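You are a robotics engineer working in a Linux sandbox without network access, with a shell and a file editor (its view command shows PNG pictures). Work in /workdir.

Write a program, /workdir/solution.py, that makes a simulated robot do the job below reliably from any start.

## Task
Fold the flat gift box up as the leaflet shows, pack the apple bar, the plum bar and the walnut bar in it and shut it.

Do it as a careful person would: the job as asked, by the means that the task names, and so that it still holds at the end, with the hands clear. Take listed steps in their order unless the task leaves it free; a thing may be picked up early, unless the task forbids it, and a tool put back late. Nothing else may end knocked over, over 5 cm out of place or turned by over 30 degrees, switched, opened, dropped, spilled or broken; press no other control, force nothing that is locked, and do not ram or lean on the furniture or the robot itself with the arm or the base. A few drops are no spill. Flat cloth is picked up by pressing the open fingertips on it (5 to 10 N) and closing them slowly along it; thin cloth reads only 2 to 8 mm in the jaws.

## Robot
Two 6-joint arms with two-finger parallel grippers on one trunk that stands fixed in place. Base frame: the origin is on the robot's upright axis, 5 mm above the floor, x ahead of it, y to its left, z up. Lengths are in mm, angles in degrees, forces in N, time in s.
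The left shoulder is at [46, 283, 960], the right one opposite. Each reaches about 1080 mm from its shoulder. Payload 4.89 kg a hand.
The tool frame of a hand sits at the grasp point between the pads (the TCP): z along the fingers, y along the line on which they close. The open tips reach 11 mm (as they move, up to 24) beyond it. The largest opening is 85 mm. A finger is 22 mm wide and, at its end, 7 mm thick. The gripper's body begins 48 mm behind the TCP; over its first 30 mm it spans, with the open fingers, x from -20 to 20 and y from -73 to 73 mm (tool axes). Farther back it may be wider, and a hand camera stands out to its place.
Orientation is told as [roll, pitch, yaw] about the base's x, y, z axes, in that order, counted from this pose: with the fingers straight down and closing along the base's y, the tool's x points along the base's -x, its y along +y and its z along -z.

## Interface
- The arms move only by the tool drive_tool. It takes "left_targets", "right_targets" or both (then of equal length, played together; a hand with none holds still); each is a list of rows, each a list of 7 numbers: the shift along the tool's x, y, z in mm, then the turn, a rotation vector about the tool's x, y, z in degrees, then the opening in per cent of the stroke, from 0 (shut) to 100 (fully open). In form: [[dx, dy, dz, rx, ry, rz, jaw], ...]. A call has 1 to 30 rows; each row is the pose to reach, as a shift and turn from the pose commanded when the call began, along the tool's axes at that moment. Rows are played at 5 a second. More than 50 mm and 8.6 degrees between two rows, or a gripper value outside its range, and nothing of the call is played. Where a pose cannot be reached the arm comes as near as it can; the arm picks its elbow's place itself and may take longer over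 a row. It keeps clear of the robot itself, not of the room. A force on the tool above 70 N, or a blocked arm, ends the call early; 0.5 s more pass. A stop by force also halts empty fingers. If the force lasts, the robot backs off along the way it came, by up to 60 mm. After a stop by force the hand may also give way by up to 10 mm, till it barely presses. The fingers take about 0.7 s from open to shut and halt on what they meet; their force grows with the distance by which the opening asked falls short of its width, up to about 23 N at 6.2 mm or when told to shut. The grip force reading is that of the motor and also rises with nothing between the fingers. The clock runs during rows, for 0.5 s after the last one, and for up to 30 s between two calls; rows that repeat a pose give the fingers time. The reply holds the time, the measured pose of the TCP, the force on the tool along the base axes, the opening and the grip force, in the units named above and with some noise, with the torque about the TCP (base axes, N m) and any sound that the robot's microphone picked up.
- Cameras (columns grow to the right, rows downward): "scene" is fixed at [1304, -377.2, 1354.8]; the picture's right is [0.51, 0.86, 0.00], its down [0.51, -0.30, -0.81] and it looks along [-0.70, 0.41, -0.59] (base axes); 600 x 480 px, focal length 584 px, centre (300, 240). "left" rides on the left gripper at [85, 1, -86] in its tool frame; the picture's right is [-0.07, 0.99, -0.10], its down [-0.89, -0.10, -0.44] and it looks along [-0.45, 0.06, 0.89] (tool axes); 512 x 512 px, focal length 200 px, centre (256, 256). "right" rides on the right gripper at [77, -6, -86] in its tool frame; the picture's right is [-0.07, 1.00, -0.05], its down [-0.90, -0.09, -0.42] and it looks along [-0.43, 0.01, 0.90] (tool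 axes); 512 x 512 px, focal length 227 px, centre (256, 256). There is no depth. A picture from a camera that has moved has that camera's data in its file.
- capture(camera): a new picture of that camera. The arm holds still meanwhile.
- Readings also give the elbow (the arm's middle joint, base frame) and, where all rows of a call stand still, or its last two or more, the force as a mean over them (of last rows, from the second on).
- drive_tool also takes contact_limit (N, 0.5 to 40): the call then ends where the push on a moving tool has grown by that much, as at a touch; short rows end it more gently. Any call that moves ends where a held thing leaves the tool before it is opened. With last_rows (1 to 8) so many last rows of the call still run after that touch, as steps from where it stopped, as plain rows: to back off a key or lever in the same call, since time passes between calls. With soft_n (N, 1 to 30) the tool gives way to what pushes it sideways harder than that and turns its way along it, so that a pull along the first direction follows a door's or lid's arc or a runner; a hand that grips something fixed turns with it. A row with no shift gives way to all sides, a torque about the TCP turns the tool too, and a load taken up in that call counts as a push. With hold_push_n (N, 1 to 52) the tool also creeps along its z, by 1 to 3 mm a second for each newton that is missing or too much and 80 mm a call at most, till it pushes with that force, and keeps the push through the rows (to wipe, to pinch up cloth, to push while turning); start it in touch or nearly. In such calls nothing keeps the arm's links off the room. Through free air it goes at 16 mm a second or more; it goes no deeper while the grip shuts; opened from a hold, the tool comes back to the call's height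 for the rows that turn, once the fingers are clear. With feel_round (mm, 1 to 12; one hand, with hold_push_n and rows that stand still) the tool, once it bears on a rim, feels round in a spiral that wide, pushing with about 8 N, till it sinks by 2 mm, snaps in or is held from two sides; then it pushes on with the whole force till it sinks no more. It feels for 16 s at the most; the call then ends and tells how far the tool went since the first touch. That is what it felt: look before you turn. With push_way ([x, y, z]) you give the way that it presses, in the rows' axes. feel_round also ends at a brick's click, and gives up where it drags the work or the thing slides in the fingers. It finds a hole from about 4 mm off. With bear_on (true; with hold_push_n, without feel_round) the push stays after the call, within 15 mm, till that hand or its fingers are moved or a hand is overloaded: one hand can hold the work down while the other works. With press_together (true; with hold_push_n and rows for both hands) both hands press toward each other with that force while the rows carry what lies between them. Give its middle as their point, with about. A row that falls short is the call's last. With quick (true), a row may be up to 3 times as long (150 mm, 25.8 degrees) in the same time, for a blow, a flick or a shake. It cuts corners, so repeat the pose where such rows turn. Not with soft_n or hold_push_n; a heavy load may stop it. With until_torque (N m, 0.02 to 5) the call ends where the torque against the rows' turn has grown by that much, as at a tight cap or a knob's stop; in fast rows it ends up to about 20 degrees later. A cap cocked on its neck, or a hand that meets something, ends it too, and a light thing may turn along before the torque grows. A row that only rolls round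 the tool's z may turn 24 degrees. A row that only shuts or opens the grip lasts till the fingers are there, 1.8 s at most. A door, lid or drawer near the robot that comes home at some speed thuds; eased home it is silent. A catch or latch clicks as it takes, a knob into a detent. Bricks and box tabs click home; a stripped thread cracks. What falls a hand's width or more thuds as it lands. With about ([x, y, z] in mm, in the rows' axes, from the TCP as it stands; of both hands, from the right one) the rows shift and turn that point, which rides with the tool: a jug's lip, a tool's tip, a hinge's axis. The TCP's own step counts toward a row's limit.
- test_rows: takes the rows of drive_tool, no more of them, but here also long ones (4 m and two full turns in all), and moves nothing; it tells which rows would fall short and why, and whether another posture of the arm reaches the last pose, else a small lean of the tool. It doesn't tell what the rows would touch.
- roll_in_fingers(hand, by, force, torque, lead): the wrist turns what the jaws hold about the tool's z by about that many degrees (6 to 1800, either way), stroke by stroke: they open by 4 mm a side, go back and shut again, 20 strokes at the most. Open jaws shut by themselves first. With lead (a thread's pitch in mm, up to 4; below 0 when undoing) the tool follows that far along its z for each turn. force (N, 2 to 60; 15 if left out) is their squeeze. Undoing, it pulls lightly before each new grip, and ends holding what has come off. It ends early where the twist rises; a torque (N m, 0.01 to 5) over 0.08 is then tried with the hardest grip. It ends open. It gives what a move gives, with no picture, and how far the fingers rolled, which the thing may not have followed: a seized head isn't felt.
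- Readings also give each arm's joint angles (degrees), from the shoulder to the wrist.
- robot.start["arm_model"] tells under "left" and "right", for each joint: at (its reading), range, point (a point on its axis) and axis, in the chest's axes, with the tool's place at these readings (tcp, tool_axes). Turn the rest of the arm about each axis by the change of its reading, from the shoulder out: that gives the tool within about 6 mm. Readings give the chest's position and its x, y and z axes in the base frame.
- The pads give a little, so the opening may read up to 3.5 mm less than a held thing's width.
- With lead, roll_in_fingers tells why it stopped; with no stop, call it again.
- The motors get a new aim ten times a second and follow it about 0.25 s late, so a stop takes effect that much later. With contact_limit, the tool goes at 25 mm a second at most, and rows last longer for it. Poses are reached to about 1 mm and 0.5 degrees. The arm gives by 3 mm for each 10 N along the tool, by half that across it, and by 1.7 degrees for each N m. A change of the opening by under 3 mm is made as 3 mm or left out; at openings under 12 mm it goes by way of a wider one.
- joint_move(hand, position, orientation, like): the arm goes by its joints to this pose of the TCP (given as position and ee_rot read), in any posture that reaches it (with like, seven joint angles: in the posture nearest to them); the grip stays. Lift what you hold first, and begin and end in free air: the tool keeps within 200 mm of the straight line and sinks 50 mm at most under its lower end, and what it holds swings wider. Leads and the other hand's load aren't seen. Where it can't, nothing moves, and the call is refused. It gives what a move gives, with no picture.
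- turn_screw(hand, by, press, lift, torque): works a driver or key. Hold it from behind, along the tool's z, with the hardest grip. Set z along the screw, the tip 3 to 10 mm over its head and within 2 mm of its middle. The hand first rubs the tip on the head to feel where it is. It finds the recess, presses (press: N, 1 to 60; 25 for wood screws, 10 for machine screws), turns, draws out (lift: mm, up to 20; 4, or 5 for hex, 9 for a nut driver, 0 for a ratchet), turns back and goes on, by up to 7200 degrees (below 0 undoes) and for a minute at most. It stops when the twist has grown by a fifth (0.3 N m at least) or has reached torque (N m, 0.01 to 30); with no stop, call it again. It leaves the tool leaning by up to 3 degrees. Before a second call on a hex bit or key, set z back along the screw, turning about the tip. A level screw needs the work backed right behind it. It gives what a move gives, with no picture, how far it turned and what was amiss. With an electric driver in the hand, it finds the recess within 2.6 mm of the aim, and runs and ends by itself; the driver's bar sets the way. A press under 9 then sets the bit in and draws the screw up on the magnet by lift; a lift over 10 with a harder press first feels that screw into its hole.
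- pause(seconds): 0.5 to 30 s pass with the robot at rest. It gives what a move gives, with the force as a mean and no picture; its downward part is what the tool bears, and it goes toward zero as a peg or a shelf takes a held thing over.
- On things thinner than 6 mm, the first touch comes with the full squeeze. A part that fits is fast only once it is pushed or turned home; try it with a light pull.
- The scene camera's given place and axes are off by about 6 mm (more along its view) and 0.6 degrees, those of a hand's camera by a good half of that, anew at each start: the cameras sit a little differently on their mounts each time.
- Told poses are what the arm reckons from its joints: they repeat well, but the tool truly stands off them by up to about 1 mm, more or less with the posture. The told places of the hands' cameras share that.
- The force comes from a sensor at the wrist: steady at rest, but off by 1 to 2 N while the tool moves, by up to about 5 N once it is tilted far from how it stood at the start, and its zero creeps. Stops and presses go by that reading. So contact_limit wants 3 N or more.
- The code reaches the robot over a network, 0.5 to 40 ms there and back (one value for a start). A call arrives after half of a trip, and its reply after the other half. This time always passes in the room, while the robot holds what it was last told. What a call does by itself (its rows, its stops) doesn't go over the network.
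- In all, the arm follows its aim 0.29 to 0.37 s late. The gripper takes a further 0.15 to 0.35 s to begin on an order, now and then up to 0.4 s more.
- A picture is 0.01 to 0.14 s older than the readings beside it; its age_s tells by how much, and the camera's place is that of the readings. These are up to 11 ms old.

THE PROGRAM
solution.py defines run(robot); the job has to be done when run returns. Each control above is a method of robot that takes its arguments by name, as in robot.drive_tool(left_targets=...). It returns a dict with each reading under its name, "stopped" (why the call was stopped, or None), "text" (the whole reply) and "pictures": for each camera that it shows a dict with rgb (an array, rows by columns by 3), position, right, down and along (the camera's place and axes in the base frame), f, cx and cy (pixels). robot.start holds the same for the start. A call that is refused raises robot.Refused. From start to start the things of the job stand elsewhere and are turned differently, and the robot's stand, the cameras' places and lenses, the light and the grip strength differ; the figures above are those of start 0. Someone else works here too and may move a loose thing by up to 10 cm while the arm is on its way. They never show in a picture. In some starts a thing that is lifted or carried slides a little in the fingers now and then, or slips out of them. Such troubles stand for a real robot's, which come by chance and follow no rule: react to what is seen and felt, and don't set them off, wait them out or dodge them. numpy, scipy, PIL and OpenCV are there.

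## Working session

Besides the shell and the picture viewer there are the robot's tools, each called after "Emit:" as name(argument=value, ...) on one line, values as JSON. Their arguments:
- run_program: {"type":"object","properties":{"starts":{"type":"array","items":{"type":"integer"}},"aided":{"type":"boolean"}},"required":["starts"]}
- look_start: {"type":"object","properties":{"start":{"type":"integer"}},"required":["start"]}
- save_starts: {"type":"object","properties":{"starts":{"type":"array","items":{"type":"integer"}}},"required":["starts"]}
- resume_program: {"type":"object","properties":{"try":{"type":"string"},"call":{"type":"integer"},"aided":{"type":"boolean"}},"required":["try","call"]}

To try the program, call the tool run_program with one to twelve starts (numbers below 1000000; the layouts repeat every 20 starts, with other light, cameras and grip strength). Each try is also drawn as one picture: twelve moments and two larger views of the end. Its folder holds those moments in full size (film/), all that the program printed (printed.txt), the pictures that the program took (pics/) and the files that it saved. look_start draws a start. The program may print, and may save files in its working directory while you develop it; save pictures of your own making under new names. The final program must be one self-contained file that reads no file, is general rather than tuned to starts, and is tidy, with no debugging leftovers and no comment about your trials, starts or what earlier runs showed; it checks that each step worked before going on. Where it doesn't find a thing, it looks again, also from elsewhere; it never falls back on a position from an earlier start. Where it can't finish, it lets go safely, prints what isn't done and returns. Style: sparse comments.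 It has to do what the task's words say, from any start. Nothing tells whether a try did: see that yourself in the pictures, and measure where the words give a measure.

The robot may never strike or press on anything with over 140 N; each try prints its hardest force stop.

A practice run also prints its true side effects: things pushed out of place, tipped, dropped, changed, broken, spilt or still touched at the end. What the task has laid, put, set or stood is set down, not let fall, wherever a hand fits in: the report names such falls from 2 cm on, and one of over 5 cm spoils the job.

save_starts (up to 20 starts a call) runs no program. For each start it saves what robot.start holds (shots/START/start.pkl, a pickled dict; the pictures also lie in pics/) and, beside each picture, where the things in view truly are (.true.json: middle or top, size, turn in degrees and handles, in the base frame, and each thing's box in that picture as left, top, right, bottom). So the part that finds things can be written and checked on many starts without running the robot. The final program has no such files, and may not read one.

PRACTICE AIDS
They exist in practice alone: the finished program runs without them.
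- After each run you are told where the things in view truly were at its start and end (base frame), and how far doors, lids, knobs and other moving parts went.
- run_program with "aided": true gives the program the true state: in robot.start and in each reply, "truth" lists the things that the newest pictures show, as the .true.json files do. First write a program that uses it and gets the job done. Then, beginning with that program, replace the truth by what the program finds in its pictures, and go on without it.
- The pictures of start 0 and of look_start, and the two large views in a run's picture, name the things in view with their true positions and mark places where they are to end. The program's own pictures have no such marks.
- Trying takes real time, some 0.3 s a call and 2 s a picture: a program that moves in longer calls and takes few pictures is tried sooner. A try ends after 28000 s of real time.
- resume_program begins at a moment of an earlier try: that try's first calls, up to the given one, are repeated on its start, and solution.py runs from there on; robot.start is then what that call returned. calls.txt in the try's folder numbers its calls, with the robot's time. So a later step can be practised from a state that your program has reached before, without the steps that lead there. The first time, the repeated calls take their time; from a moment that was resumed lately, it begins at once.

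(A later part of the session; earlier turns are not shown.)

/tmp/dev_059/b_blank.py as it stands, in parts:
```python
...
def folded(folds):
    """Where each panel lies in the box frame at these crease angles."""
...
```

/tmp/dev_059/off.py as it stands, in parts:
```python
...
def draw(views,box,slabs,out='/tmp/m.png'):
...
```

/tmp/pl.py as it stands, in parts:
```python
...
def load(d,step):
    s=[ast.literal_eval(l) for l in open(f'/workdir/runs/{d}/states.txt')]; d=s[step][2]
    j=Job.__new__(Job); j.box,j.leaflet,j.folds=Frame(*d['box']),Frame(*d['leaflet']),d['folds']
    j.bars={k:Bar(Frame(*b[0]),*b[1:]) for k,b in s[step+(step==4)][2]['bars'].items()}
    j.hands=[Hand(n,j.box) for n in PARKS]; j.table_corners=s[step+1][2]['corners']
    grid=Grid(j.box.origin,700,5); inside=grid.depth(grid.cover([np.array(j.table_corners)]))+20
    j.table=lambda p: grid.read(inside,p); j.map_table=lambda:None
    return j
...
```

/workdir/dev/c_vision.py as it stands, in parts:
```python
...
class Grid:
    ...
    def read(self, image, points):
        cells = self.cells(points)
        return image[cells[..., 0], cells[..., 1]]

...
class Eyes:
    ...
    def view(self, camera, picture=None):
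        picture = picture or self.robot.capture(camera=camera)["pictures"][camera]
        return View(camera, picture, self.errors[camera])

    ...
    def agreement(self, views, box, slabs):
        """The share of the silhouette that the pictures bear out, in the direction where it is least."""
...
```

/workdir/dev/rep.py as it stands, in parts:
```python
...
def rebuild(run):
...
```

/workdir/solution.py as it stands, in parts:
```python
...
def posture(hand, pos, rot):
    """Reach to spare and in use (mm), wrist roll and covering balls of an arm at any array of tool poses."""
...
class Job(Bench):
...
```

```bash
cd /workdir; sed -n 1000,1300p solution.py
```

```text
            eye = self.box.local(view.eye)
            behind = self.box.world(eye + (points - eye) * eye[2] / (eye[2] - points[:, 2:]))
            around = view.rays(view.project(self.box.world(points))[:, None] + square(2, 2)[:, :2]) @ self.box.axes
            telling = ~strikes(slabs, eye, around).any(1) & (self.table(behind) > 25)
            seen += self.eyes.share([view], self.box.world(points), lambda *_: True) @ telling
            card += self.eyes.share([view], self.box.world(points), is_card) @ telling
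        return card > seen / 2

    def spot_bar(self, name, views, middle=None, half=560):
        def allowed(points):
            x, y, _ = np.moveaxis(self.leaflet.local(points), -1, 0) if self.leaflet else -Y
            return (self.table(points) > 15) & ((y < 0) | (np.abs(x) > LEAFLET_HALF + 1.5 * y))

        middle = self.box.origin if middle is None else middle
        bar = self.eyes.find_bar(views, name, self.box, folded(self.folds), middle, half, allowed)
        if bar:
            self.bars[name] = bar
        return bar

    def best_place(self, pairs_of, shifts, turns, rests):
        """Where the box should lie for some work, and which hand should lead it."""
        self.map_table()
        rim, frames, efforts = rim_points(folded(self.folds), 25), [self.box], [0]
        for shift, angle in product(shifts, turns):
            way = [Frame(self.box.origin + t * shift, self.box.yaw + t * angle) for t in (0.25, 0.5, 0.75, 1)]
            swept = np.array([frame.world(rim) for frame in way])
            if self.table(way[-1].world(rests)).min() > 0 and leaflet_gap(self.leaflet, swept).min() > 25:
                frames.append(way[-1])
                efforts.append(200 + np.linalg.norm(shift) + 2 * abs(angle)
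                               + sum(3 * lack(bar_gap(bar, swept).min(-1), 5).sum() for bar in self.bars.values()))
        origins, axes = np.array([f.origin for f in frames]), np.array([f.axes for f in frames])
        costs = vec(efforts, efforts)
        for cost, lead in zip(costs, self.hands):
            arms, hands = [], (lead, self.other(lead))
            for hand, (pos, rot) in zip(hands, map(stacked, zip(*pairs_of(*hands)))):
                pos, rot = origins[:, None] + pos @ axes.transpose(0, 2, 1), axes[:, None] @ rot
                cost += self.strain(hand.name, pos, rot)
                cost += sum(lack(bar_gap(bar, pos + rot[..., 2] * 15), 22).sum(-1) for bar in self.bars.values())
                arms.append(posture(hand.name, pos, rot))
            cost += 5 * lack(arms_gap(*arms), 15).sum(-1)
        lead, place = np.unravel_index(costs.argmin(), costs.shape)
        return frames[place], self.hands[lead]

    def way_to(self, place, pose):
        """A pose carried along with the box on its way to a place."""
        shift, angle = place.origin - self.box.origin, wrap(place.yaw - self.box.yaw)
        return [Frame(self.box.origin + t * shift, self.box.yaw + t * angle).place(pose) for t in np.linspace(0, 1, 9)]

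    def easiest(self, poses_of):
        return min(self.hands, key=lambda hand: self.strain(hand.name, *stacked(poses_of(hand))))


# ---------------------------------------------------------------- the job

FINGER_ROOM = 19.0
Grasp = namedtuple("Grasp", "hand point camera tilt put_camera")


class Job(Bench):
    def __init__(self, robot):
        super().__init__(robot)
        self.lead = self.aid = self.carrier = self.pin = None
        self.packed, self.bar_width = [], BAR_WIDTH

    def steps(self):
        return [("finding the box", self.survey),
                ("folding the sides", self.fold_sides),
                ("folding the ears", self.fold_ears),
                ("locking the front wall", self.fold_front),
                ("folding the back wall", self.fold_back),
                ("folding the lid's wings and flap", self.fold_lid),
                *[(f"packing the {name} bar", lambda name=name: self.pack(name)) for name in BAR_HUES],
                ("raising the lid", self.raise_lid),
                ("shutting the lid", self.shut)]

    def hold(self, hand, u, v, gap=45.0, force=40.0):
        """Pin the card to the table with two fingertips."""
        self.pin = u, v, gap
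        self.travel(self.other(hand), self.other(hand).watching(v))
        for _ in range(4):
            self.travel(hand, hand.holding(u, v, 75, gap), 70)
            if self.track("left", "right") > 10:
                continue
            self.go(hand, *[hand.holding(u, v, w, gap) for w in (40, 20, CARD + 3)])
            if self.arms.press(hand.name, -UP, force, 22) > force / 2 and self.track("left", "right", held=True) < 12:
                return
            self.let_go(hand)
        raise Failed("the card would not stay under the holding hand")

    def let_go(self, hand):
        aim = self.arms.aim[hand.name]
        self.arms.go(hand.name, *[moved(aim, UP * up)._replace(gap=aim.gap + 8) for up in (10, 20, 30, 84)])

    def approach(self, hand, crease):
        """A way to a flat panel's edge right at the table, whose height is felt beside the panel or else on it."""
        for out, thick in ((crease.length + 4, 0), (crease.length - 26, CARD)):
            self.go(hand, *[crease.finger(out, thick + up) for up in (12, 2)])
            free = self.arms.force(hand.name)
            if not self.attempt(hand, crease.finger(out, thick - 2.8), step=1.6):
                return [], free
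            level = self.box.local(self.arms.tip(hand.name))[2] - thick - 0.4
            felt = (self.arms.force(hand.name) - free)[2] > 2
            if thick or not felt:
                self.go(hand, crease.finger(out, 12), crease.beside(12))
            if felt:
                break
        high = level + thick / 2
        return [crease.finger(crease.length + out, up) for out, up in ((4, high), (4, high), (-1, high), (-1, level))], free

    def pry(self, hand, panel, crease, force, angle):
        """Lift a flat panel by friction on its edge, so far that it stays off the table."""
        arms, name = self.arms, hand.name
        for push in force * vec(1, 1.15, 1.3, 1.15, 1.3):
            self.travel(hand, crease.beside(40), 70)
            way, free = self.approach(hand, crease)
            lifted, inward = False, -crease.frame.axes[:, 0]
            if way and self.attempt(hand, *way, moved(way[-1], inward * 0.36 * push), step=3):
                arms.press(name, self.box.axes @ inward, push, 4, free)
                slack = (self.box.local(arms.aim[name].pos) - crease.finger(crease.length, 0).pos) @ crease.frame.axes
                arc = [crease.prying(a, slack, push) for a in sweep(4, angle, 4)]
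                lifted = self.attempt(hand, *arc, *arc[-1:] * 5, step=10) and np.linalg.norm(free - arms.force(name)) > 2.5
            if not any(self.attempt(hand, crease.finger(crease.length + 12, crease.length)) for _ in range(4)):
                raise Failed(f"the {name} hand is caught at the table")
            self.folds[panel] = 0.45 * angle * lifted
            self.track(held=True)
            if lifted:
                return
            self.let_go(self.other(hand))
            self.hold(self.other(hand), *self.pin)
        raise Failed("a panel would not lift off the table")

    def stands(self, panel):
        return not self.shows(panel, {panel: 0})

    def free_spot(self, crease_at, most):
        """The spot along a crease where no bar is in the fingers' way."""
        return min(map(crease_at, sorted(sweep(-most, most, 15), key=abs)),
                   key=lambda crease: self.crowding([self.box.place(crease.beside())]))

    def fold_up(self, hand, panel, crease, peak, dwell):
        """Bend a panel well past the angle at which it is to rest."""
        for _ in range(3):
            self.pry(hand, panel, crease, 25, 50)
            self.go(hand, crease.beside(12), crease.beside(2), *map(crease.scooping, sweep(15, 55, 8)),
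                    *map(crease.holding, sweep(66, peak, 8)), step=12)
            self.arms.wait(dwell)
            self.go(hand, *map(crease.holding, sweep(peak, peak / 2, 18)), crease.beside(75))
            self.folds[panel] = 0.56 * peak
            self.look(hand.name)
            if self.stands(panel):
                return
        raise Failed("a panel would not stand")

    def watch(self):
        for hand in self.hands:
            self.travel(hand, hand.watching())
        self.track()

    def place_blank(self):
        """Slide the blank to where both hands can work on it."""
        for tries_left in (3, 2, 1, 0):
            place, self.lead = self.best_place(tray_pairs, square(200, 20), [0], rectangle(-100, 100, -120, 130))
            self.aid = self.other(self.lead)
            if place is self.box or not tries_left:
                return
            self.hold(self.aid, 25, 40, force=12)
            self.arms.shift(self.aid.name, place.origin - self.box.origin, step=8)
            self.box = Frame(place.origin, self.box.yaw)
            self.let_go(self.aid)
            self.watch()

    def fold_sides(self):
        self.place_blank()
        for hand in (self.lead, self.aid):
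            self.hold(self.other(hand), 25, 0)
            self.fold_up(hand, ("side", hand.s), self.free_spot(hand.side, 45), 160, 6)
            self.let_go(self.other(hand))

    def bend_ears(self, hand):
        self.hold(self.other(hand), 25, 0)
        for end, peak in ((1, 163), (-1, 156)):
            self.travel(hand, hand.at_ear(end, -42), 72)
            self.go(hand, *[hand.at_ear(end, a) for a in sweep(-25, peak, 14)], step=15)
            self.arms.wait(3)
            self.go(hand, *[hand.at_ear(end, a) for a in sweep(peak, peak / 2, 25)], hand.at_ear(end, peak / 2, 75))
            self.folds["ear", hand.s, end] = 90
        self.go(hand, *[hand.side().finger(30, up, 12) for up in (75, 34)])
        self.go(hand, *[hand.side().finger(out, 34, 12) for out in (10, 0, 0, 0, 20)], hand.side().beside(75), step=20)
        self.let_go(self.other(hand))

    def fold_ears(self):
        undone = self.aid, self.lead
        for _ in range(3):
            for hand in undone:
                self.bend_ears(hand)
            self.watch()
            undone = [hand for hand in self.hands if not all(self.stands(("ear", hand.s, end)) for end in (1, -1))]
            if not undone:
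                return
        raise Failed("an ear would not stay bent")

    def bend_front(self):
        """Raise the front wall, and bend the inner wall over its top."""
        hand = self.lead
        u = min((0, 15, -15, 30, -30), key=lambda u: self.crowding(
            map(self.box.place, [hand.inner(u).beside(), hand.at_front(124, 4, u=24 + u)])))
        self.pry(hand, "inner", hand.inner(u), 21, 62)
        for _ in range(3):
            self.travel(hand, hand.at_front(124, 30, u=24 + u), 50)
            path = [(124, 4)] + [(91 * cos(a) + 13, 91 * sin(a) - 15) for a in sweep(12, 66, 8)]
            self.go(hand, *[hand.at_front(*p, u=24 + u) for p in path], step=14)
            self.go(hand, *[hand.at_front(84 * cos(a) + 13, 84 * sin(a) - 6) for a in sweep(72, 106, 8)], step=7)
            self.go(hand, *[hand.at_front(*p) for p in ((-19, 70), (-26, 64), (-29, 56), (-28, 49), (-26, 44))], step=3)
            self.arms.wait(3)
            self.go(hand, *[hand.at_front(*p) for p in ((-28, 56), (-20, 72), (0, 84), (25, 92), (60, 100))])
            self.folds.update(front=48, inner=64)
            self.track(held=True)
            if not self.shows("inner", {"front": 0, "inner": 25}):
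                return
        raise Failed("the front wall would not stand")

    def clamp_front(self):
        """Push the front wall upright with one finger, and fold the inner wall down against it with the other."""
        arms, hand = self.arms, self.lead
        for _ in range(3):
            self.go(hand, *[hand.at_front(out, up, 70, 42) for out, up in ((85, 80), (65, 55), (47, 33))])
            self.go(hand, *[hand.at_front(44 * cos(a) + 1, 44 * sin(a) + 1, 70, 42) for a in sweep(48, 90, 10)])
            self.go(hand, hand.at_front(1, 45, 42, 42), step=0.7)
            self.go(hand, hand.at_front(1, 34, 40, 36), hand.at_front(1, 27, 32, 27), step=1.5)
            if arms.measured(hand.name).gap < 38:
                arms.heard = ""
                self.go(hand, *[hand.at_front(1, *p) for p in ((24, 21, 17), (21, 14, 8), (19, 8, 0))], step=2)
                return
            arms.grip(hand.name, 70)
            self.go(hand, hand.at_front(25, 95, 70, 42), hand.at_front(85, 95, 70, 42))
            self.track(held=True)
        raise Failed("the inner wall would not fold down")

    def ease_tabs(self, thickest):
        """Tabs that catch on the base keep the doubled wall thick: pinch it lower down and draw them up."""
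        hand = self.lead
        for _ in range(3):
            if self.arms.measured(hand.name).gap > thickest:
                self.go(hand, *[hand.at_front(1, 19, 26)] * 5, *[hand.at_front(1, 19, 8)] * 5)
                self.go(hand, hand.at_front(1, 27, 8), step=0.6)

    def lock_tabs(self):
        """One hand clamps the doubled wall; the other presses its tabs into the base."""
        arms, hand, aid = self.arms, self.lead, self.aid
        self.let_go(aid)
        self.go(aid, *[aid.holding(58, -EAR_V, w, 0) for w in (85, 70, 60)], step=15)
        free = arms.force(aid.name)
        for force, clamp in ((8, 8), (20, 8), (32, 8), (45, 8), (60, 8), (60, 0)):
            if arms.heard.count("click") < 2:
                if clamp != arms.aim[hand.name].gap:
                    arms.grip(hand.name, clamp)
                arms.press(aid.name, -UP, force, 10, free)
        arms.shift(aid.name, 0.3 * (arms.force(aid.name) - free) * (X + Y) + self.box.axes @ Y)
        arms.grip(hand.name, 30)
        arms.press(aid.name, -UP, 60, 10, free)
        arms.wait(2)
        locked = "click" in arms.heard
        if not locked:
            arms.grip(hand.name, 75)
        arms.shift(aid.name, UP * 50)
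        arms.shift(hand.name, UP * (60 if locked else 85))
        return locked

    def fold_front(self):
        self.hold(self.aid, 35, 36, gap=20)
        self.bend_front()
        for thickest in (15, 11, 11):
            self.clamp_front()
            self.ease_tabs(thickest)
            if self.lock_tabs():
                self.folds.update(dict.fromkeys([("side", 1), ("side", -1), "front", "top", "inner"], 90))
                return self.watch()
            self.hold(self.aid, 35, 36, gap=20)
            self.travel(self.lead, self.lead.at_front(85, 80, 70, 42), 100)
        raise Failed("the tabs did not click home")

    def grasp_pose(self, frame, grasp, camera, up, gap):
        way = grasp.camera @ camera
        point = X * grasp.point * way + UP * (5 + up + 11 * abs(sin(grasp.tilt)))
        return frame.pose(point, lean(camera, grasp.tilt), camera, gap)

    def plan_grasp(self, name):
        def cost(grasp):
            taking = [self.grasp_pose(self.bars[name].frame, grasp, grasp.camera, up, 50) for up in (0, 70)]
            putting = [self.grasp_pose(self.slot(), grasp, grasp.put_camera, 0, 40)]
            pos, rot = stacked(taking + putting)
            rolls = posture(grasp.hand.name, pos, rot).roll
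            return (self.strain(grasp.hand.name, pos, rot) + self.crowding(taking[:1], but=name)
                    + grasp.tilt ** 2 + grasp.point ** 2 + np.ptp(rolls) / 4)

        options = product(self.hands, (0, -12, 12), (X, -X), (0, -12, 12, -24, 24), (X, -X))
        return min((Grasp(*option) for option in options), key=cost)

    def hover(self, name):
        """Bring an open hand over a bar and measure it from there."""
        for attempt, aside in enumerate((0, 0, 50, 0, 90, 50)):
```

```bash
cd /workdir; sed -n 1300,1600p solution.py; cat dev/mk.sh; cat dev/z_dbg.py
```

```text
        for attempt, aside in enumerate((0, 0, 50, 0, 90, 50)):
            if name not in self.bars:
                self.look()
                if not any(self.spot_bar(name, views) for views in self.look_around()):
                    break
            grasp, thought = self.plan_grasp(name), self.bars.pop(name).frame
            self.park(self.other(grasp.hand).name)
            above = self.grasp_pose(thought, grasp, grasp.camera, 85, 75)
            self.fly(grasp.hand.name, moved(above, aside * unit(self.box.origin + UP * 20 - thought.origin)))
            bar = self.spot_bar(name, self.look(grasp.hand.name), thought.origin, 210)
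            if bar and (bar.whole or attempt > 2):
                off, turned = np.linalg.norm(bar.frame.origin - thought.origin), wrap(bar.frame.yaw - thought.yaw, 180)
                if off < 14 and abs(turned) < 12:
                    return grasp, Frame(bar.frame.origin, thought.yaw + turned)
        raise Failed(f"the {name} bar is not to be seen")

    def take(self, grasp, frame, width):
        arms, name = self.arms, grasp.hand.name
        *way, down = (self.grasp_pose(frame, grasp, grasp.camera, up, width + 14) for up in (80, 72, 64, 55, 0))
        arms.go(name, *way)
        if not arms.drive({name: [down]}, step=5, contact_limit=6):
            arms.shift(name, UP)
        if self.box.local(arms.tip(name))[2] < 30:
            arms.grip(name, 0)
            if arms.measured(name).gap > 13:
                return True
        arms.grip(name, width + 14)
        arms.shift(name, UP * 80)
        return False

    def carry(self, grasp):
        def over_slot(up):
            return self.grasp_pose(self.slot(), grasp, grasp.put_camera, CARD + up, 0)

        arms, name = self.arms, grasp.hand.name
        self.carrier, self.bar_width = name, float(np.clip(arms.measured(name).gap + 1, 31, 38))
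        if arms.drive({name: self.route(name, over_slot(65), 72)}, step=30, carrying=True):
            self.track(name, "scene", held=True)
            if arms.drive({name: [over_slot(65), over_slot(9)]}, step=20, carrying=True):
                arms.drive({name: [over_slot(-0.5)]}, step=3, carrying=True, contact_limit=4)
        self.release()

    def release(self):
        """Set down what is still in the hand."""
        arms, name = self.arms, self.carrier
        height = arms.tip(name)[2] - self.box.origin[2] - CARD
        if arms.measured(name).gap > 10:
            if height > 12:
                arms.drive({name: [moved(arms.aim[name], -UP * height)]}, step=4, carrying=True, contact_limit=4)
            arms.grip(name, arms.measured(name).gap + 7)
        self.carrier = None
        arms.shift(name, UP * 85)

    def slot(self):
        """Where the next bar is set down, with room for the fingers."""
        room = FINGER_ROOM / 2
        return self.box.sub((0, (-24, room, room + self.bar_width)[len(self.packed)], 0))

    def wall_gap(self, frame, length, width):
        """The room between a rectangle on the table and the standing card."""
        rim = rim_points(folded(self.folds))
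        return bar_gap(Bar(frame, length, width, True), self.box.world(rim[rim[:, 2] > 30] * (X + Y))).min()

    def open_spot(self, name, frame):
        """Where to slide a bar that the fingers do not fit round."""
        def cost(shift):
            return (np.linalg.norm(shift) + self.crowding([frame.pose(shift + UP * 5, -UP, X, 55)], but=name)
                    + sum(lack(self.wall_gap(frame.sub(t * shift), BAR_LENGTH, BAR_WIDTH + 80 * t), 3) for t in (0.3, 0.6, 1)))

        if (np.abs(self.box.local(frame.origin)[:2]) < (SIDE_U, END_V)).all():
            return self.slot().sub((0, 0, 0), 180 * round((frame.yaw - self.box.yaw) / 180))
        return frame.sub(min(square(75, 15), key=cost))

    def slide(self, hand, start, end):
        """Slide a bar with the fingertips on its top."""
        arms, name = self.arms, hand.name
        camera = min((Y, -Y), key=lambda way: self.strain(name, *stacked([f.pose(UP * 20, -UP, way) for f in (start, end)])))
        self.fly(name, start.pose(UP * 90, -UP, camera, 20))
        free = arms.force(name)
        if not arms.drive({name: [start.pose(UP * 10, -UP, camera, 20)]}, step=3, contact_limit=3):
            arms.press(name, -UP, 5.5, 4, free)
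            height = start.local(arms.aim[name].pos)[2] - tip_reach(20)
            arms.drive({name: [end.pose(UP * height, -UP, camera, 20)]}, step=5, contact_limit=10)
        arms.shift(name, UP * 75)
        self.track(name, "scene")

    def nudge(self, grasp, frame):
        """Push a bar toward the front wall, out of the next one's way."""
        def behind(v, w):
            return self.box.pose((u, v + self.bar_width / 2 + 13, w), -UP, grasp.put_camera)

        arms, name = self.arms, grasp.hand.name
        u, start, _ = self.box.local(frame.origin) + Y * 11
        end = self.box.local(self.slot().origin)[1] - self.bar_width - FINGER_ROOM
        arms.go(name, behind(start, 80), behind(start, 42), step=12)
        if arms.drive({name: [behind(start, 8)]}, step=5, contact_limit=6):
            arms.drive({name: [behind(end, 8), behind(end + 5, 8)]}, step=5, contact_limit=8)
        arms.shift(name, UP * 82)
        self.track(name, "scene")

    def in_slot(self, name, hand):
        self.arms.grip(hand.name, 75)
        bar, slot = self.spot_bar(name, self.look(hand.name), self.box.origin + UP * CARD, 300), self.slot()
        return bar and np.linalg.norm(bar.frame.origin - slot.origin) < 16 and abs(wrap(bar.frame.yaw - slot.yaw, 180)) < 20

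    def pack(self, name):
        stuck = False
        for _ in range(10):
            grasp, frame = self.hover(name)
            width = min(self.bars.pop(name).width, 38)
            if stuck or self.wall_gap(frame, 55, 80) < 0:
                self.slide(grasp.hand, frame, self.open_spot(name, frame))
                stuck = False
            elif self.take(grasp, frame, width):
                self.carry(grasp)
            else:
                stuck = True
            if self.in_slot(name, grasp.hand):
                self.packed.append(name)
                frame = self.bars.pop(name).frame
                if len(self.packed) < len(BAR_HUES):
                    self.nudge(grasp, frame)
                return
        raise Failed(f"the {name} bar did not get into the box")

    def drag(self, place):
        """Slide the tray to a place by a side wall."""
        hand = self.easiest(lambda h: self.way_to(place, h.astride(28, 0)))
        self.travel(hand, hand.astride(80, 30))
        self.track(hand.name, "scene")
        self.go(hand, *[hand.astride(w, 30) for w in (70, 45, 28)])
        self.arms.grip(hand.name, 0)
        self.arms.go(hand.name, *self.way_to(place, hand.astride(27, 0)), step=12)
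        self.box = place
        self.arms.grip(hand.name, 30)
        self.arms.shift(hand.name, UP * 60)
        self.track(hand.name, "scene")

    def place_tray(self, pairs_of):
        for name in PARKS:
            self.park(name)
        self.look()
        for name in BAR_HUES.keys() - self.packed:
            self.spot_bar(name, self.views)
        place, self.lead = self.best_place(pairs_of, square(240, 20), range(-40, 41, 10), rectangle(-70, 70, -100, 240))
        self.aid = self.other(self.lead)
        if place is not self.box:
            self.drag(place)

    def fold_back(self):
        """Fold the back wall square to the base by tipping the tray up while the lid is pinned."""
        self.place_tray(lid_pairs)
        arms, hand = self.arms, self.lead
        for _ in range(3):
            self.hold(self.aid, 25, 200)
            self.travel(hand, hand.round_side(0, 80, 30))
            self.go(hand, *[hand.round_side(0, w, 30) for w in (60, 40, 28)])
            arms.grip(hand.name, 0)
            self.go(hand, *[hand.round_side(a, 28, 0) for a in sweep(0, 90, 5)])
            arms.wait(2)
            held = arms.measured(hand.name).gap > CARD / 2
            self.go(hand, *[hand.round_side(a, 28, 0) for a in sweep(90, 0, 5)])
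            arms.wait(3)
            arms.grip(hand.name, 30)
            self.go(hand, hand.round_side(0, 80, 30))
            if held:
                return
            self.let_go(self.aid)
        raise Failed("the tray slid out of the fingers")

    def fold_lid(self):
        lead, aid = self.lead, self.aid
        self.fold_up(lead, ("wing", lead.s), self.free_spot(lead.wing, 30), 145, 3)
        self.fold_up(lead, "flap", self.free_spot(lead.flap, 30), 140, 3)
        self.let_go(aid)
        self.hold(lead, 25, 200)
        self.fold_up(aid, ("wing", aid.s), self.free_spot(aid.wing, 30), 145, 3)
        self.let_go(lead)

    def raise_lid(self):
        """Lift the lid off the table by its flap, then push it upright from behind."""
        self.place_tray(shutting_pairs)
        arms, hand, aid = self.arms, self.lead, self.aid
        self.travel(hand, hand.round_flap(0, 75, 50, 5))
        self.travel(aid, aid.on_rim(80))
        self.track("left", "right")
        self.go(aid, aid.on_rim(58))
        arms.press(aid.name, -UP, 18, 14)
        self.go(hand, hand.round_flap(0, 55, 50, 5), hand.round_flap(0, 18, 50, 5), *[hand.round_flap(0, 18, 0)] * 4)
        self.go(hand, *[hand.round_flap(a, 18, 0) for a in sweep(0, 55, 5)])
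        arms.wait(3)
        self.go(hand, *[hand.round_flap(a, 18, 0) for a in sweep(55, 24, 8)])
        arms.grip(hand.name, 30)
        self.go(hand, hand.round_flap(24, 80, 30))
        self.travel(hand, moved(hand.behind_lid(9), Y * 12), 170)
        self.go(hand, *[hand.behind_lid(a) for a in sweep(9, 90, 5)])
        self.go(hand, *[hand.over_wing(80 - 22 * t, 55 + 50 * t, t) for t in np.linspace(0, 1, 5)])
        self.folds.update(back=89, lid=32)

    def tuck_wings(self):
        arms, aid = self.arms, self.aid
        arms.shift(aid.name, UP * 20)
        beside = aid.over_wing(68, 105)
        self.go(aid, *aid.off_rim())
        self.travel(aid, moved(beside, aid.out * 45))
        self.track("left", "right", held=True)
        self.go(aid, beside, aid.over_wing(58, 105))
        self.go_both(lambda hand: [hand.over_wing(58, u) for u in sweep(105, 72, 5)])
        self.go_both(lambda hand: [hand.over_wing(a, 72) for a in sweep(58, 38, 3)])
        self.go_both(lambda hand: [hand.over_wing(a, 72) for a in sweep(38, 18, 3)])
        self.go_both(lambda hand: [hand.over_wing(18, u) for u in (80, 86)])

    def tuck_flap(self):
        hand, aid = self.lead, self.aid
        self.folds.update({"back": 90, "lid": 72, "flap": 80, ("wing", 1): 90, ("wing", -1): 90})
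        self.arms.shift(aid.name, UP * 45)
        self.travel(aid, moved(aid.over_flap(18, 25), UP * 45), 0)
        self.track(held=True)
        self.go(aid, aid.over_flap(18, 25), step=15)
        self.travel(hand, hand.behind_back(25, 30), 115)
        self.go(hand, hand.behind_back(0, 30), step=8)
        self.go(aid, aid.over_flap(18, -6), step=5)
        self.go(aid, *[aid.over_flap(a, -6) for a in sweep(18, 11, 1.5)])
        self.go(aid, aid.over_flap(11, 22), step=8)
        self.go(aid, *[aid.over_flap(a, 22) for a in sweep(11, -0.5, 1.5)])
        self.arms.wait(4)
        self.go(hand, hand.behind_back(20, 30), hand.behind_back(20, 90))
        self.folds = dict.fromkeys(PANELS.keys() - {"base"}, 90)

    def shut(self):
        self.tuck_wings()
        for _ in range(3):
            self.tuck_flap()
            self.travel(self.aid, self.aid.watching())
            self.arms.wait(3)
            self.watch()
            if not self.shows("lid", {"lid": 82}):
                return
        raise Failed("the lid stands ajar")

    def lift_off(self, name):
        arms = self.arms
        if self.carrier == name:
            self.release()
        arms.grip(name, max(arms.aim[name].gap, 20))
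        arms.go(name, raised(arms.aim[name], HIGH - 120))

    def stand_clear(self):
        for move, name in product((self.lift_off, self.park), PARKS):
            try:
                move(name)
            except (Failed, self.arms.robot.Refused) as trouble:
                print(f"Could not take the {name} hand clear: {trouble}.")


def run(robot):
    job = Job(robot)
    steps = job.steps()
    for done, (_, step) in enumerate(steps):
        try:
            step()
        except (Failed, robot.Refused) as trouble:
            print(f"Stopped: {trouble}. Not done: {', '.join(what for what, _ in steps[done:])}.")
            break
    job.stand_clear()
#!/bin/bash
# mk.sh            final program
# mk.sh dbg [RUN STEP] with logging, optionally resuming at a step of a run
cd /workdir/dev; cat [a-h]_*.py > ../solution.py
[ -n "$1" ] && cat z_dbg.py >> ../solution.py
[ -n "$2" ] && { l=$(grep "^($3, " ../runs/$2/states.txt); echo "RESUME = $l" >> ../solution.py; echo "$l" | cut -c1-12; }
python3 -m py_compile ../solution.py; rm -rf ../__pycache__
# ---- dev only
import pickle, sys
SHORT = {'right side':'RS','left side':'LS','right front ear':'RFE','left front ear':'LFE','right back ear':'RBE','left back ear':'LBE','front wall':'FW','wall top':'WT','inner wall':'IW','back wall':'BW','lid':'LID','lid flap':'FLAP','right lid wing':'RW','left lid wing':'LW'}
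def f1(v): return '('+','.join(f'{x:.1f}' for x in v)+')'
def log(*a):
    with open('log.txt','a') as f: print(*a, file=f)
def true_box(T):
    T = {t['name'].replace('flat gift box','').strip(): t for t in T}
    ref = {'right side':(81.5,0),'left side':(-81.5,0),'front wall':(0,-86.6),'back wall':(0,86.6)}
    A = [(0,0)]+[ref[n] for n in ref if n in T]; Bp = [T['']['centre'][:2]]+[T[n]['pivot'][:2] for n in ref if n in T]
    ys = [T['']['yaw']]
    A, Bp = np.array(A,float), np.array(Bp,float)
    a, b = A-A.mean(0), Bp-Bp.mean(0)
    yaw = T['']['yaw']
    if len(A) > 2: yaw += wrap(np.degrees(np.arctan2((a[:,0]*b[:,1]-a[:,1]*b[:,0]).sum(), (a*b).sum()))-yaw)*.6
    o = Bp.mean(0)-turn(UP,yaw)[:2,:2]@A.mean(0)
    z = (T['']['centre'][2]+sum(T['']['foot_top_z']))/3-1.5
    return Frame((*o,z), yaw)
class Spy:
    def __init__(s, robot, n=0):
        s.r, s.start, s.Refused, s.n = robot, robot.start, robot.Refused, n
        s.job = None; s.seen = {}; s.truth = robot.start.get('truth')
    def __getattr__(s, name):
        def call(**kw):
            r = getattr(s.r, name)(**kw); s.n += 1
            fr = sys._getframe(1)
            while fr.f_back and (type(fr.f_locals.get('self')).__name__ != 'Job' or fr.f_code.co_name in ('go','fly','travel','go_both','attempt','look','<listcomp>')) and fr.f_code.co_name not in ('run','main'): fr = fr.f_back
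            line = f"{s.n} {fr.f_code.co_name}"
            B = s.job.box if s.job and s.job.box else Frame((0,0,0),0)
            if name == 'capture': line += ' cap '+kw['camera']
            if name == 'test_rows':
                log(line, r['text'][:200]); return r
            if 'left_position' in r and name != 'capture':
                line += f" {r['time_s']:.0f}s"
                for h in ('left','right'):
                    if h+'_targets' in kw or name != 'drive_tool':
                        R = Rotation.from_euler('xyz', r[h+'_ee_rot'], degrees=True).as_matrix() @ np.diag([-1.,1,-1])
                        g = r[h+'_finger_gap']
                        line += f" {h[0]}{f1(B.local(vec(*r[h+'_position'])+R[:,2]*tip_reach(g)))} F{f1(vec(*r[h+'_wrist_force'])@B.axes)}" + (f" g{g:.0f}" if g > 1 else '')
            if r.get('truth'):
                s.truth = r['truth']; line += ' |'
                for t in r['truth']:
                    n = t['name'].replace('flat gift box','').strip()
                    if n in ('', 'leaflet') or n.endswith(' bar'):
                        c = B.local(t['centre']); k = 'LEAF' if n == 'leaflet' else n[:1] or 'B'
                        v = vec(*c, wrap(t['yaw']-B.yaw), t['tilt']); txt = f"{k}({c[0]:.0f},{c[1]:.0f},{c[2]:.0f},{v[3]:.0f}d"+(f",tilt{t['tilt']}" if t['tilt'] else '')+')'
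                        if n: v = vec(*t['centre'], t['yaw'], t['tilt']); s.seen.setdefault(k, v)
                    elif 'now' in t: k = SHORT[n]; v = vec(t['now']); txt = f"{k}={t['now']:.0f}"
                    else: continue
                    if np.abs(v-s.seen.get(k, 0)).max() > (.9 if len(v) == 1 else 1.3): s.seen[k] = v; line += ' '+txt
            extra = [l[:160] for l in r['text'].split('\n') if not l.startswith(('left_','right_','time_s','chest','left joints','right joints'))] if name != 'capture' else []
            log(line, *extra)
            return r
        return call

def spy_on(cls, name, fmt):
    f = getattr(cls, name)
    def g(self, *a, **k):
        r = f(self, *a, **k); log('  ', name, fmt(self, r, *a)); return r
    setattr(cls, name, g)
def box_err(j):
    T = j.arms.robot.truth
    if not T or not any(t['name']=='flat gift box' for t in T): return ''
    t = true_box(T); return 'err'+f1([*j.box.local(t.origin), wrap(t.yaw-j.box.yaw)]).replace('.',"'")
def bar_err(j, r, name):
    if not r: return name+' None'
    t = [t for t in j.arms.robot.truth or [] if t['name']==name+' bar']
    return f"{name} {r.length:.0f}x{r.width:.0f} "+(f1([*r.frame.local(t[0]['centre'])[:2], wrap(t[0]['yaw']-r.frame.yaw,180)]) if t else '')
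spy_on(Eyes, 'agreement', lambda s, r, *a: f'{r:.2f}')
spy_on(Bench, 'shows', lambda s, r, *a: f'{a[0]} {r}')
spy_on(Bench, 'track', lambda s, r, *a: f'{r:.1f} '+box_err(s))
spy_on(Bench, 'survey', lambda s, r, *a: box_err(s)+str({k: v.round(1).tolist() for k, v in s.eyes.errors.items()}))
spy_on(Bench, 'spot_bar', lambda s, r, n, *a: bar_err(s, r, n))
spy_on(Bench, 'best_place', lambda s, r, *a: f"{f1(r[0].origin-s.box.origin)} {r[0].yaw-s.box.yaw:.0f} {r[1].name}")
def dump(j):
    F = lambda f: f and (f.origin.tolist(), f.yaw); L = lambda d: {k: v.tolist() for k, v in d.items()}
    return dict(box=F(j.box), leaflet=F(j.leaflet), folds=j.folds, bars={k: (F(b.frame), b.length, b.width, b.whole) for k, b in j.bars.items()}, packed=list(j.packed), corners=np.round(j.table_corners).tolist(), width=j.bar_width,
                errors=L(j.eyes.errors), card=L(j.eyes.card), table=L(j.eyes.table), lead=j.lead and j.lead.name, aim={h: (a.pos.tolist(), a.rot.tolist(), float(a.gap)) for h, a in j.arms.aim.items()})
def restore(j, d):
    A = lambda d: {k: np.array(v) for k, v in d.items()}
    j.box, j.leaflet, j.folds, j.packed, j.bar_width = Frame(*d['box']), Frame(*d['leaflet']), d['folds'], d['packed'], d['width']
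    j.bars = {k: Bar(Frame(*b[0]), *b[1:]) for k, b in d['bars'].items()}
    j.eyes.errors, j.eyes.card, j.eyes.table = A(d['errors']), A(d['card']), A(d['table'])
    j.hands = [Hand(n, j.box) for n in PARKS]; j.lead = j.hands[d['lead'] == 'right']; j.aid = j.other(j.lead)
    j.arms.aim = {h: Pose(np.array(a[0]), np.array(a[1]), a[2]) for h, a in d['aim'].items()}
    j.table_corners = d.get('corners', []); j.look(); j.map_table()
RESUME, LAST = None, 99
def run(robot):
    spy = Spy(robot, RESUME[1] if RESUME else 0)
    if RESUME: robot.start.setdefault('pictures', {})
    job = spy.job = Job(spy)
    if RESUME: restore(job, RESUME[2])
    try:
        for k, (what, step) in enumerate(job.steps()):
            if (RESUME and k < RESUME[0]) or k > LAST: continue
            log('STEP', k, spy.n, what)
            with open('states.txt', 'a') as f: print(repr((k, spy.n, dump(job))), file=f)
            step()
        log('DONE')
    except (Failed, robot.Refused) as e: log('FAILED', e); print('FAILED', e)
    job.stand_clear(); job.look('scene', 'right')
    log('END', ' '.join(f'{k}={v[0]:.0f}' for k, v in spy.seen.items() if len(v) == 1))
```

```bash
cd /workdir; cat dev/off.py; echo ------; cat dev/first.py; echo -----; cat dev/ends.py; echo ----; cat dev/mont.py; echo ----; cat dev/rep.py | head -60; cat runs/071_start875002/pics/028_scene.json
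```

```text
"""offline helpers: load state and pictures of a run"""
import sys, json, glob, os
from PIL import Image, ImageDraw
for f in ('a_core','b_blank','c_vision','d_reach','e_motion','f_poses','g_bench','h_job'): exec(compile(open(f'/workdir/dev/{f}.py').read(),f,'exec'))
np.set_printoptions(suppress=True, precision=2)
def state(run,k):
    l=[x for x in open(f'/workdir/runs/{run}/states.txt') if x.startswith(f'({k},')][0]
    d=eval(l)[2]; E=Eyes(None); A=lambda d:{k:np.array(v) for k,v in d.items()}
    E.errors,E.card,E.table=A(d['errors']),A(d['card']),A(d['table'])
    return d,E,Frame(*d['box'])
def view(E,f):
    p=json.load(open(f.replace('.png','.json'))); p['rgb']=np.array(Image.open(f).convert('RGB'))
    v=E.view(f.split('_')[-1][:-4],p); v.rgb=p['rgb']; return v
def pics(run,*ns): return [glob.glob(f'/workdir/runs/{run}/pics/{n:03d}_*.png')[0] for n in ns]
def draw(views,box,slabs,out='/tmp/m.png'):
    M=Image.new('RGB',(560*len(views),512))
    for k,v in enumerate(views):
        im=Image.fromarray(v.rgb); d=ImageDraw.Draw(im)
        for x,y in v.project(box.world(rim_points(slabs,6))): d.point((x,y),fill=(255,255,255))
        m=outline_marks(v,box,slabs,4); ms=np.nan_to_num(misses(v,box,m),nan=99)
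        for (x,y),e in zip(v.project(box.world(m[0])),ms): d.ellipse((x-2,y-2,x+2,y+2),fill=(0,255,0) if abs(e)<2 else (255,0,0))
        M.paste(im,(560*k,0))
    if os.path.exists(out): os.remove(out)
    M.save(out)
------
import pickle
exec(open('/workdir/dev/off.py').read()); sys.path.insert(0,'/workdir/dev')
from vis import truth
cv2.setNumThreads(1)
def one(i):
    T={**truth(i%20),**truth(i)}; b=T['flat gift box']; z=b['foot_top_z'][0]; L=T['leaflet']; Lf=Frame((*L['centre'][:2],z),L['yaw']).sub((0,-96,0))
    class R: start=pickle.load(open(f'/workdir/shots/{i}/start.pkl','rb'))
    j=Job(R); j.look_around=lambda:[j.views]; cam=np.round(R.start['pictures']['scene']['position']).astype(int)
    N=[]; ag=j.eyes.agreement; j.eyes.agreement=lambda *a:(N.append(round(float(ag(*a)),2)),N[-1])[1]; cam=N
    try: j.find_blank()
    except Failed: return f'{i} {cam} NOBOX'
    e=lambda f,o,y:'(%.0f %.0f %.0f %.0fd)'%(*f.local(o),wrap(y-f.yaw))
    out=f"{i} {cam} box{e(j.box,(*b['centre'][:2],z),b['yaw'])} leaf{j.leaflet and e(j.leaflet,Lf.origin,Lf.yaw)}"
    for n in BAR_HUES:
        r=j.spot_bar(n,j.views); out+=' '+('-' if not r else '%.0f'%np.linalg.norm(r.frame.origin[:2]-T[n+' bar']['centre'][:2]))
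    return out
from multiprocessing import Pool
S=[*range(40),*range(5000,5020),*range(777000,777020)]
with Pool(2) as p: print('\n'.join(p.map(one,S)))
-----
import sys, glob, os, re
from PIL import Image, ImageDraw
n=sys.argv[1]; ds=sorted(glob.glob(f'/workdir/runs/{n}_*'))
A=Image.new('RGB',(4*400,((len(ds)+3)//4)*320)); B=Image.new('RGB',(4*360,((len(ds)+3)//4)*300))
for i,d in enumerate(ds):
    im=Image.open(sorted(glob.glob(d+'/film/*.png'))[-1]).convert('RGB'); w,h=im.size
    im=im.crop((int(w*.08),int(h*.15),int(w*.78),int(h*.85))).resize((400,320),Image.LANCZOS); ImageDraw.Draw(im).text((4,4),d[-3:],fill='red'); A.paste(im,(i%4*400,i//4*320))
    P=sorted(glob.glob(d+'/pics/*.png')); num=[int(os.path.basename(p)[:3]) for p in P]
    lone=[p for p,k in zip(P,num) if k-1 not in num and k+1 not in num]
    im=Image.open(lone[-1]).convert('RGB').crop((76,40,436,340)); ImageDraw.Draw(im).text((4,4),d[-3:],fill='red'); B.paste(im,(i%4*360,i//4*300))
A.save(f'/tmp/ends_{n}.png'); B.save(f'/tmp/packed_{n}.png')
----
import sys, glob
from PIL import Image, ImageDraw
# usage: mont.py out cols scale files...
out, cols, sc = sys.argv[1], int(sys.argv[2]), float(sys.argv[3])
fs = sys.argv[4:]
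ims = []
for f in fs:
    im = Image.open(f).convert('RGB')
    if 'left' in f or 'right' in f: im = im.rotate(180)
    im = im.resize((int(im.width*sc), int(im.height*sc)), Image.LANCZOS)
    ImageDraw.Draw(im).text((3,3), f.split('/')[-1], fill=(255,255,0))
    ims.append(im)
w = max(i.width for i in ims); h = max(i.height for i in ims)
M = Image.new('RGB', (w*cols, h*((len(ims)+cols-1)//cols)))
for k, im in enumerate(ims): M.paste(im, (k%cols*w, k//cols*h))
M.save(out)
----
"""rebuild the survey state of an unaided run from its pictures"""
exec(open('/workdir/dev/off.py').read())
def rebuild(run):
    P=sorted(glob.glob(f'/workdir/runs/{run}/pics/*.png'))
    j=Job.__new__(Job); E=j.eyes=Eyes(None); j.table_corners=[]; j.folds={}; flat=folded({})
    j.views=[view(E,p) for p in P[:3]]
    box=E.search(j.views,flat,TABLE_GUESS,600,180); box=E.fit(j.views,box,flat,(25,12,5),height_doubt=10,calibrate=True)
    E.learn_tones(j.views,box); j.box=box; j.map_table()
    V=[view(E,p) for p in P[3:12]]
    j.box=E.fit(V,box,flat,(12,6,3),height_doubt=10,calibrate=True); E.learn_tones(V,j.box)
    return j,P
def detail(j,panel,otherwise):
    slabs=folded(j.folds); points=face_points(folded({**j.folds,**otherwise})[panel]); out=[]
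    for v in j.views:
        eye=j.box.local(v.eye); behind=j.box.world(eye+(points-eye)*eye[2]/(eye[2]-points[:,2:]))
        t=~strikes(slabs,eye,v.rays(v.project(j.box.world(points))[:,None]+square(2,2)[:,:2])@j.box.axes).any(1)&(j.table(behind)>25)
        out.append((v.camera,int(t.sum()),int(j.eyes.share([v],j.box.world(points),lambda *_:True)@t),int(j.eyes.share([v],j.box.world(points),is_card)@t)))
    return len(points),out
{"position": [106.3, -326.5, 1576.7], "right": [0.2975, -0.9547, 0.0], "down": [-0.7782, -0.2425, -0.5793], "along": [0.5531, 0.1724, -0.8151], "f": 493.0, "cx": 300.0, "cy": 240.0, "age_s": 0.051}
```

```bash
cd /workdir; grep -n -v "drive_tool$\|capture$\|pause$" runs/071_start140007/calls.txt | head; ls runs/071_start140007; for r in runs/07[01]_*; do echo $r $(python3 -c "
import json,sys
d=json.load(open('$r/pics/000_scene.json')); print([round(x) for x in d['position']])"); done
```

```text
calls.txt
film
film.png
pics
printed.txt
solution.py
runs/070_start108012 [1038, -490, 1595]
runs/070_start219011 [1061, -596, 1571]
runs/070_start31019 [1227, -178, 1483]
runs/070_start320010 [1313, -376, 1404]
runs/070_start42018 [1135, -590, 1383]
runs/070_start431009 [147, -488, 1309]
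runs/070_start53017 [1135, -525, 1440]
runs/070_start542008 [1165, -660, 1800]
runs/070_start64016 [1401, -281, 1836]
runs/070_start75015 [1710, -644, 1729]
runs/070_start86014 [1118, -445, 1531]
runs/070_start97013 [1182, -393, 1463]
runs/071_start140007 [1615, -471, 2052]
runs/071_start17004 [1518, -899, 1508]
runs/071_start251019 [1403, -186, 1816]
runs/071_start28005 [1141, -478, 1424]
runs/071_start362004 [1254, -534, 1547]
runs/071_start39006 [902, -627, 1425]
runs/071_start653000 [1159, -265, 1520]
runs/071_start764001 [1335, -82, 1483]
runs/071_start875002 [106, -326, 1577]
runs/071_start986003 [-132, 68, 1347]
```

```bash
cd /workdir; cat > /tmp/a.py <<'EOF'
exec(open('/workdir/dev/rep.py').read())
run='071_start875002'
j,P=rebuild(run); E=j.eyes; flat=folded({})
V=[view(E,p) for p in P[3:12]]
print(j.box.origin,j.box.yaw,E.errors)
for v,p in zip(V,P[3:12]): print(os.path.basename(p), round(E.agreement([v],j.box,flat),2))
print([round(E.agreement(s,j.box,flat),2) for s in (V[0:2],V[2:4],V[4:6],V[6:9],V[6:8])])
draw(V[6:9],j.box,flat)
EOF
python3 /tmp/a.py
```

```text
[ 624.32 -229.59  750.95] 85.2077404693944 {'scene': array([ 1.34, -0.56, -0.51,  0.13,  0.35, -0.07]), 'left': array([-0.25,  0.27,  5.72, -0.2 , -0.28,  0.28]), 'right': array([-3.74,  1.58, -3.49, -0.23,  0.15,  0.02])}
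004_left.png 0.89
005_right.png 0.88
009_left.png 0.86
010_right.png 0.81
013_left.png 0.92
014_right.png 0.95
026_left.png 0.8
027_right.png 0.79
028_scene.png 0.02
[np.float64(0.91), np.float64(0.85), np.float64(0.96), np.float64(0.54), np.float64(0.81)]
```

View /tmp/m.png

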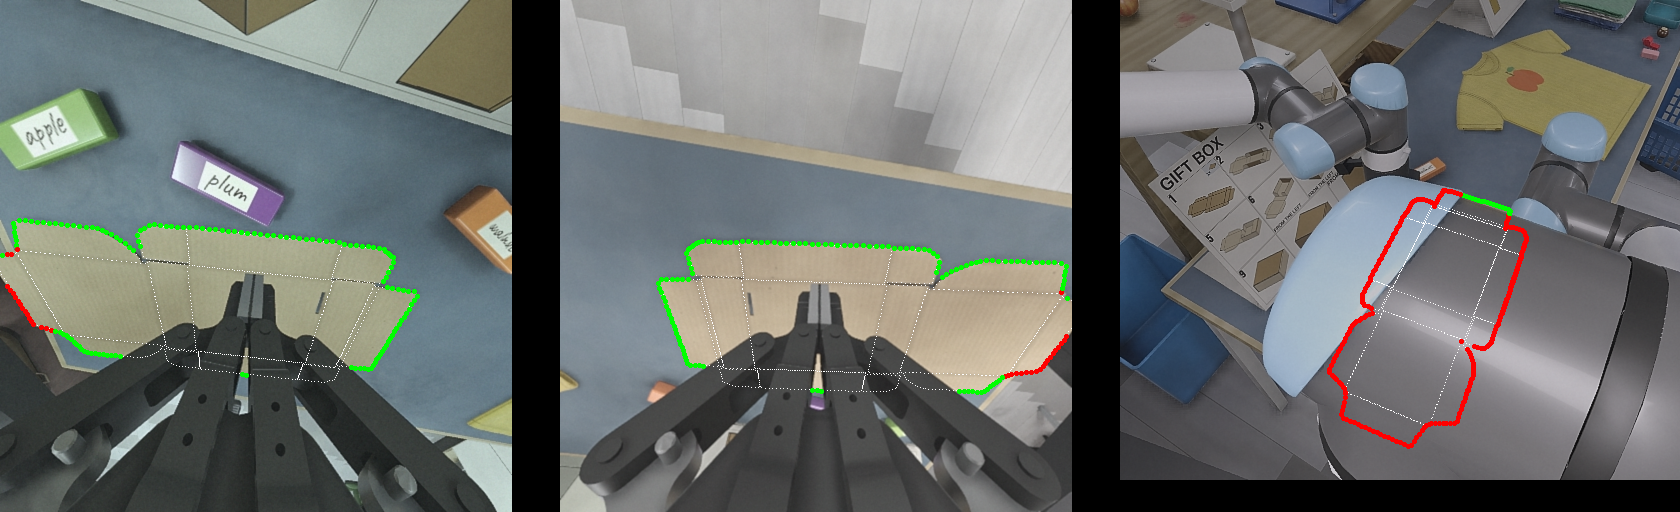

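```bash
cd /workdir; cp -r dev /tmp/dev_before_mask; cp solution.py /tmp/solution_071.py; cat > /tmp/b.py <<'EOF'
import pickle
exec(open('/workdir/dev/off.py').read())
S=sorted(int(os.path.basename(d)) for d in glob.glob('/workdir/shots/*') if os.path.basename(d).isdigit())
rear=[]
for i in S:
    st=pickle.load(open(f'/workdir/shots/{i}/start.pkl','rb'))
    p=st['pictures']['scene']['position']
    if p[0]<800: rear.append(i); print(i,np.round(p))
print(len(S))
M=Image.new('RGB',(400*4,320*3))
for k,i in enumerate(rear[:12]):
    class R: start=pickle.load(open(f'/workdir/shots/{i}/start.pkl','rb'))
    j=Job(R); v=[v for v in j.views if v.camera=='scene'][0]
    rgb=np.array(R.start['pictures']['scene']['rgb']).copy()
    rays=v.rays(np.moveaxis(np.mgrid[:480,:600],0,-1)[...,::-1]+.5); rays/=np.linalg.norm(rays,axis=-1,keepdims=True)
    m=np.zeros((480,600),bool)
    for h,a in j.arms.aim.items():
        arm=posture(h,a.pos,a.rot)
        for b,r in zip(arm.balls-v.eye,arm.radii): m|= rays@b>np.sqrt(max(b@b-r*r,0))
    rgb[m]=rgb[m]*.6+np.array([100,0,0])
    im=Image.fromarray(rgb).resize((400,320)); ImageDraw.Draw(im).text((3,3),str(i),fill='yellow'); M.paste(im,(k%4*400,k//4*320))
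M.save('/tmp/m2.png')
EOF
python3 /tmp/b.py; for r in runs/06*_*; do python3 -c "
import json,sys,os
f='$r/pics/000_scene.json'
if os.path.exists(f):
  d=json.load(open(f))
  if d['position'][0]<800: print('$r',[round(x) for x in d['position']])"; done
```

```text
3 [ 759. -666. 1481.]
6 [ 106.   16. 1545.]
8 [  -8. -159. 1564.]
24 [  91. -157. 1512.]
27 [ 130. -216. 1558.]
5003 [  51. -177. 1582.]
5006 [ 111.  126. 1529.]
777003 [-128.  -39. 1873.]
80
runs/067_start215 [-96, -198, 1486]
runs/067_start9146 [-59, -151, 1331]
```

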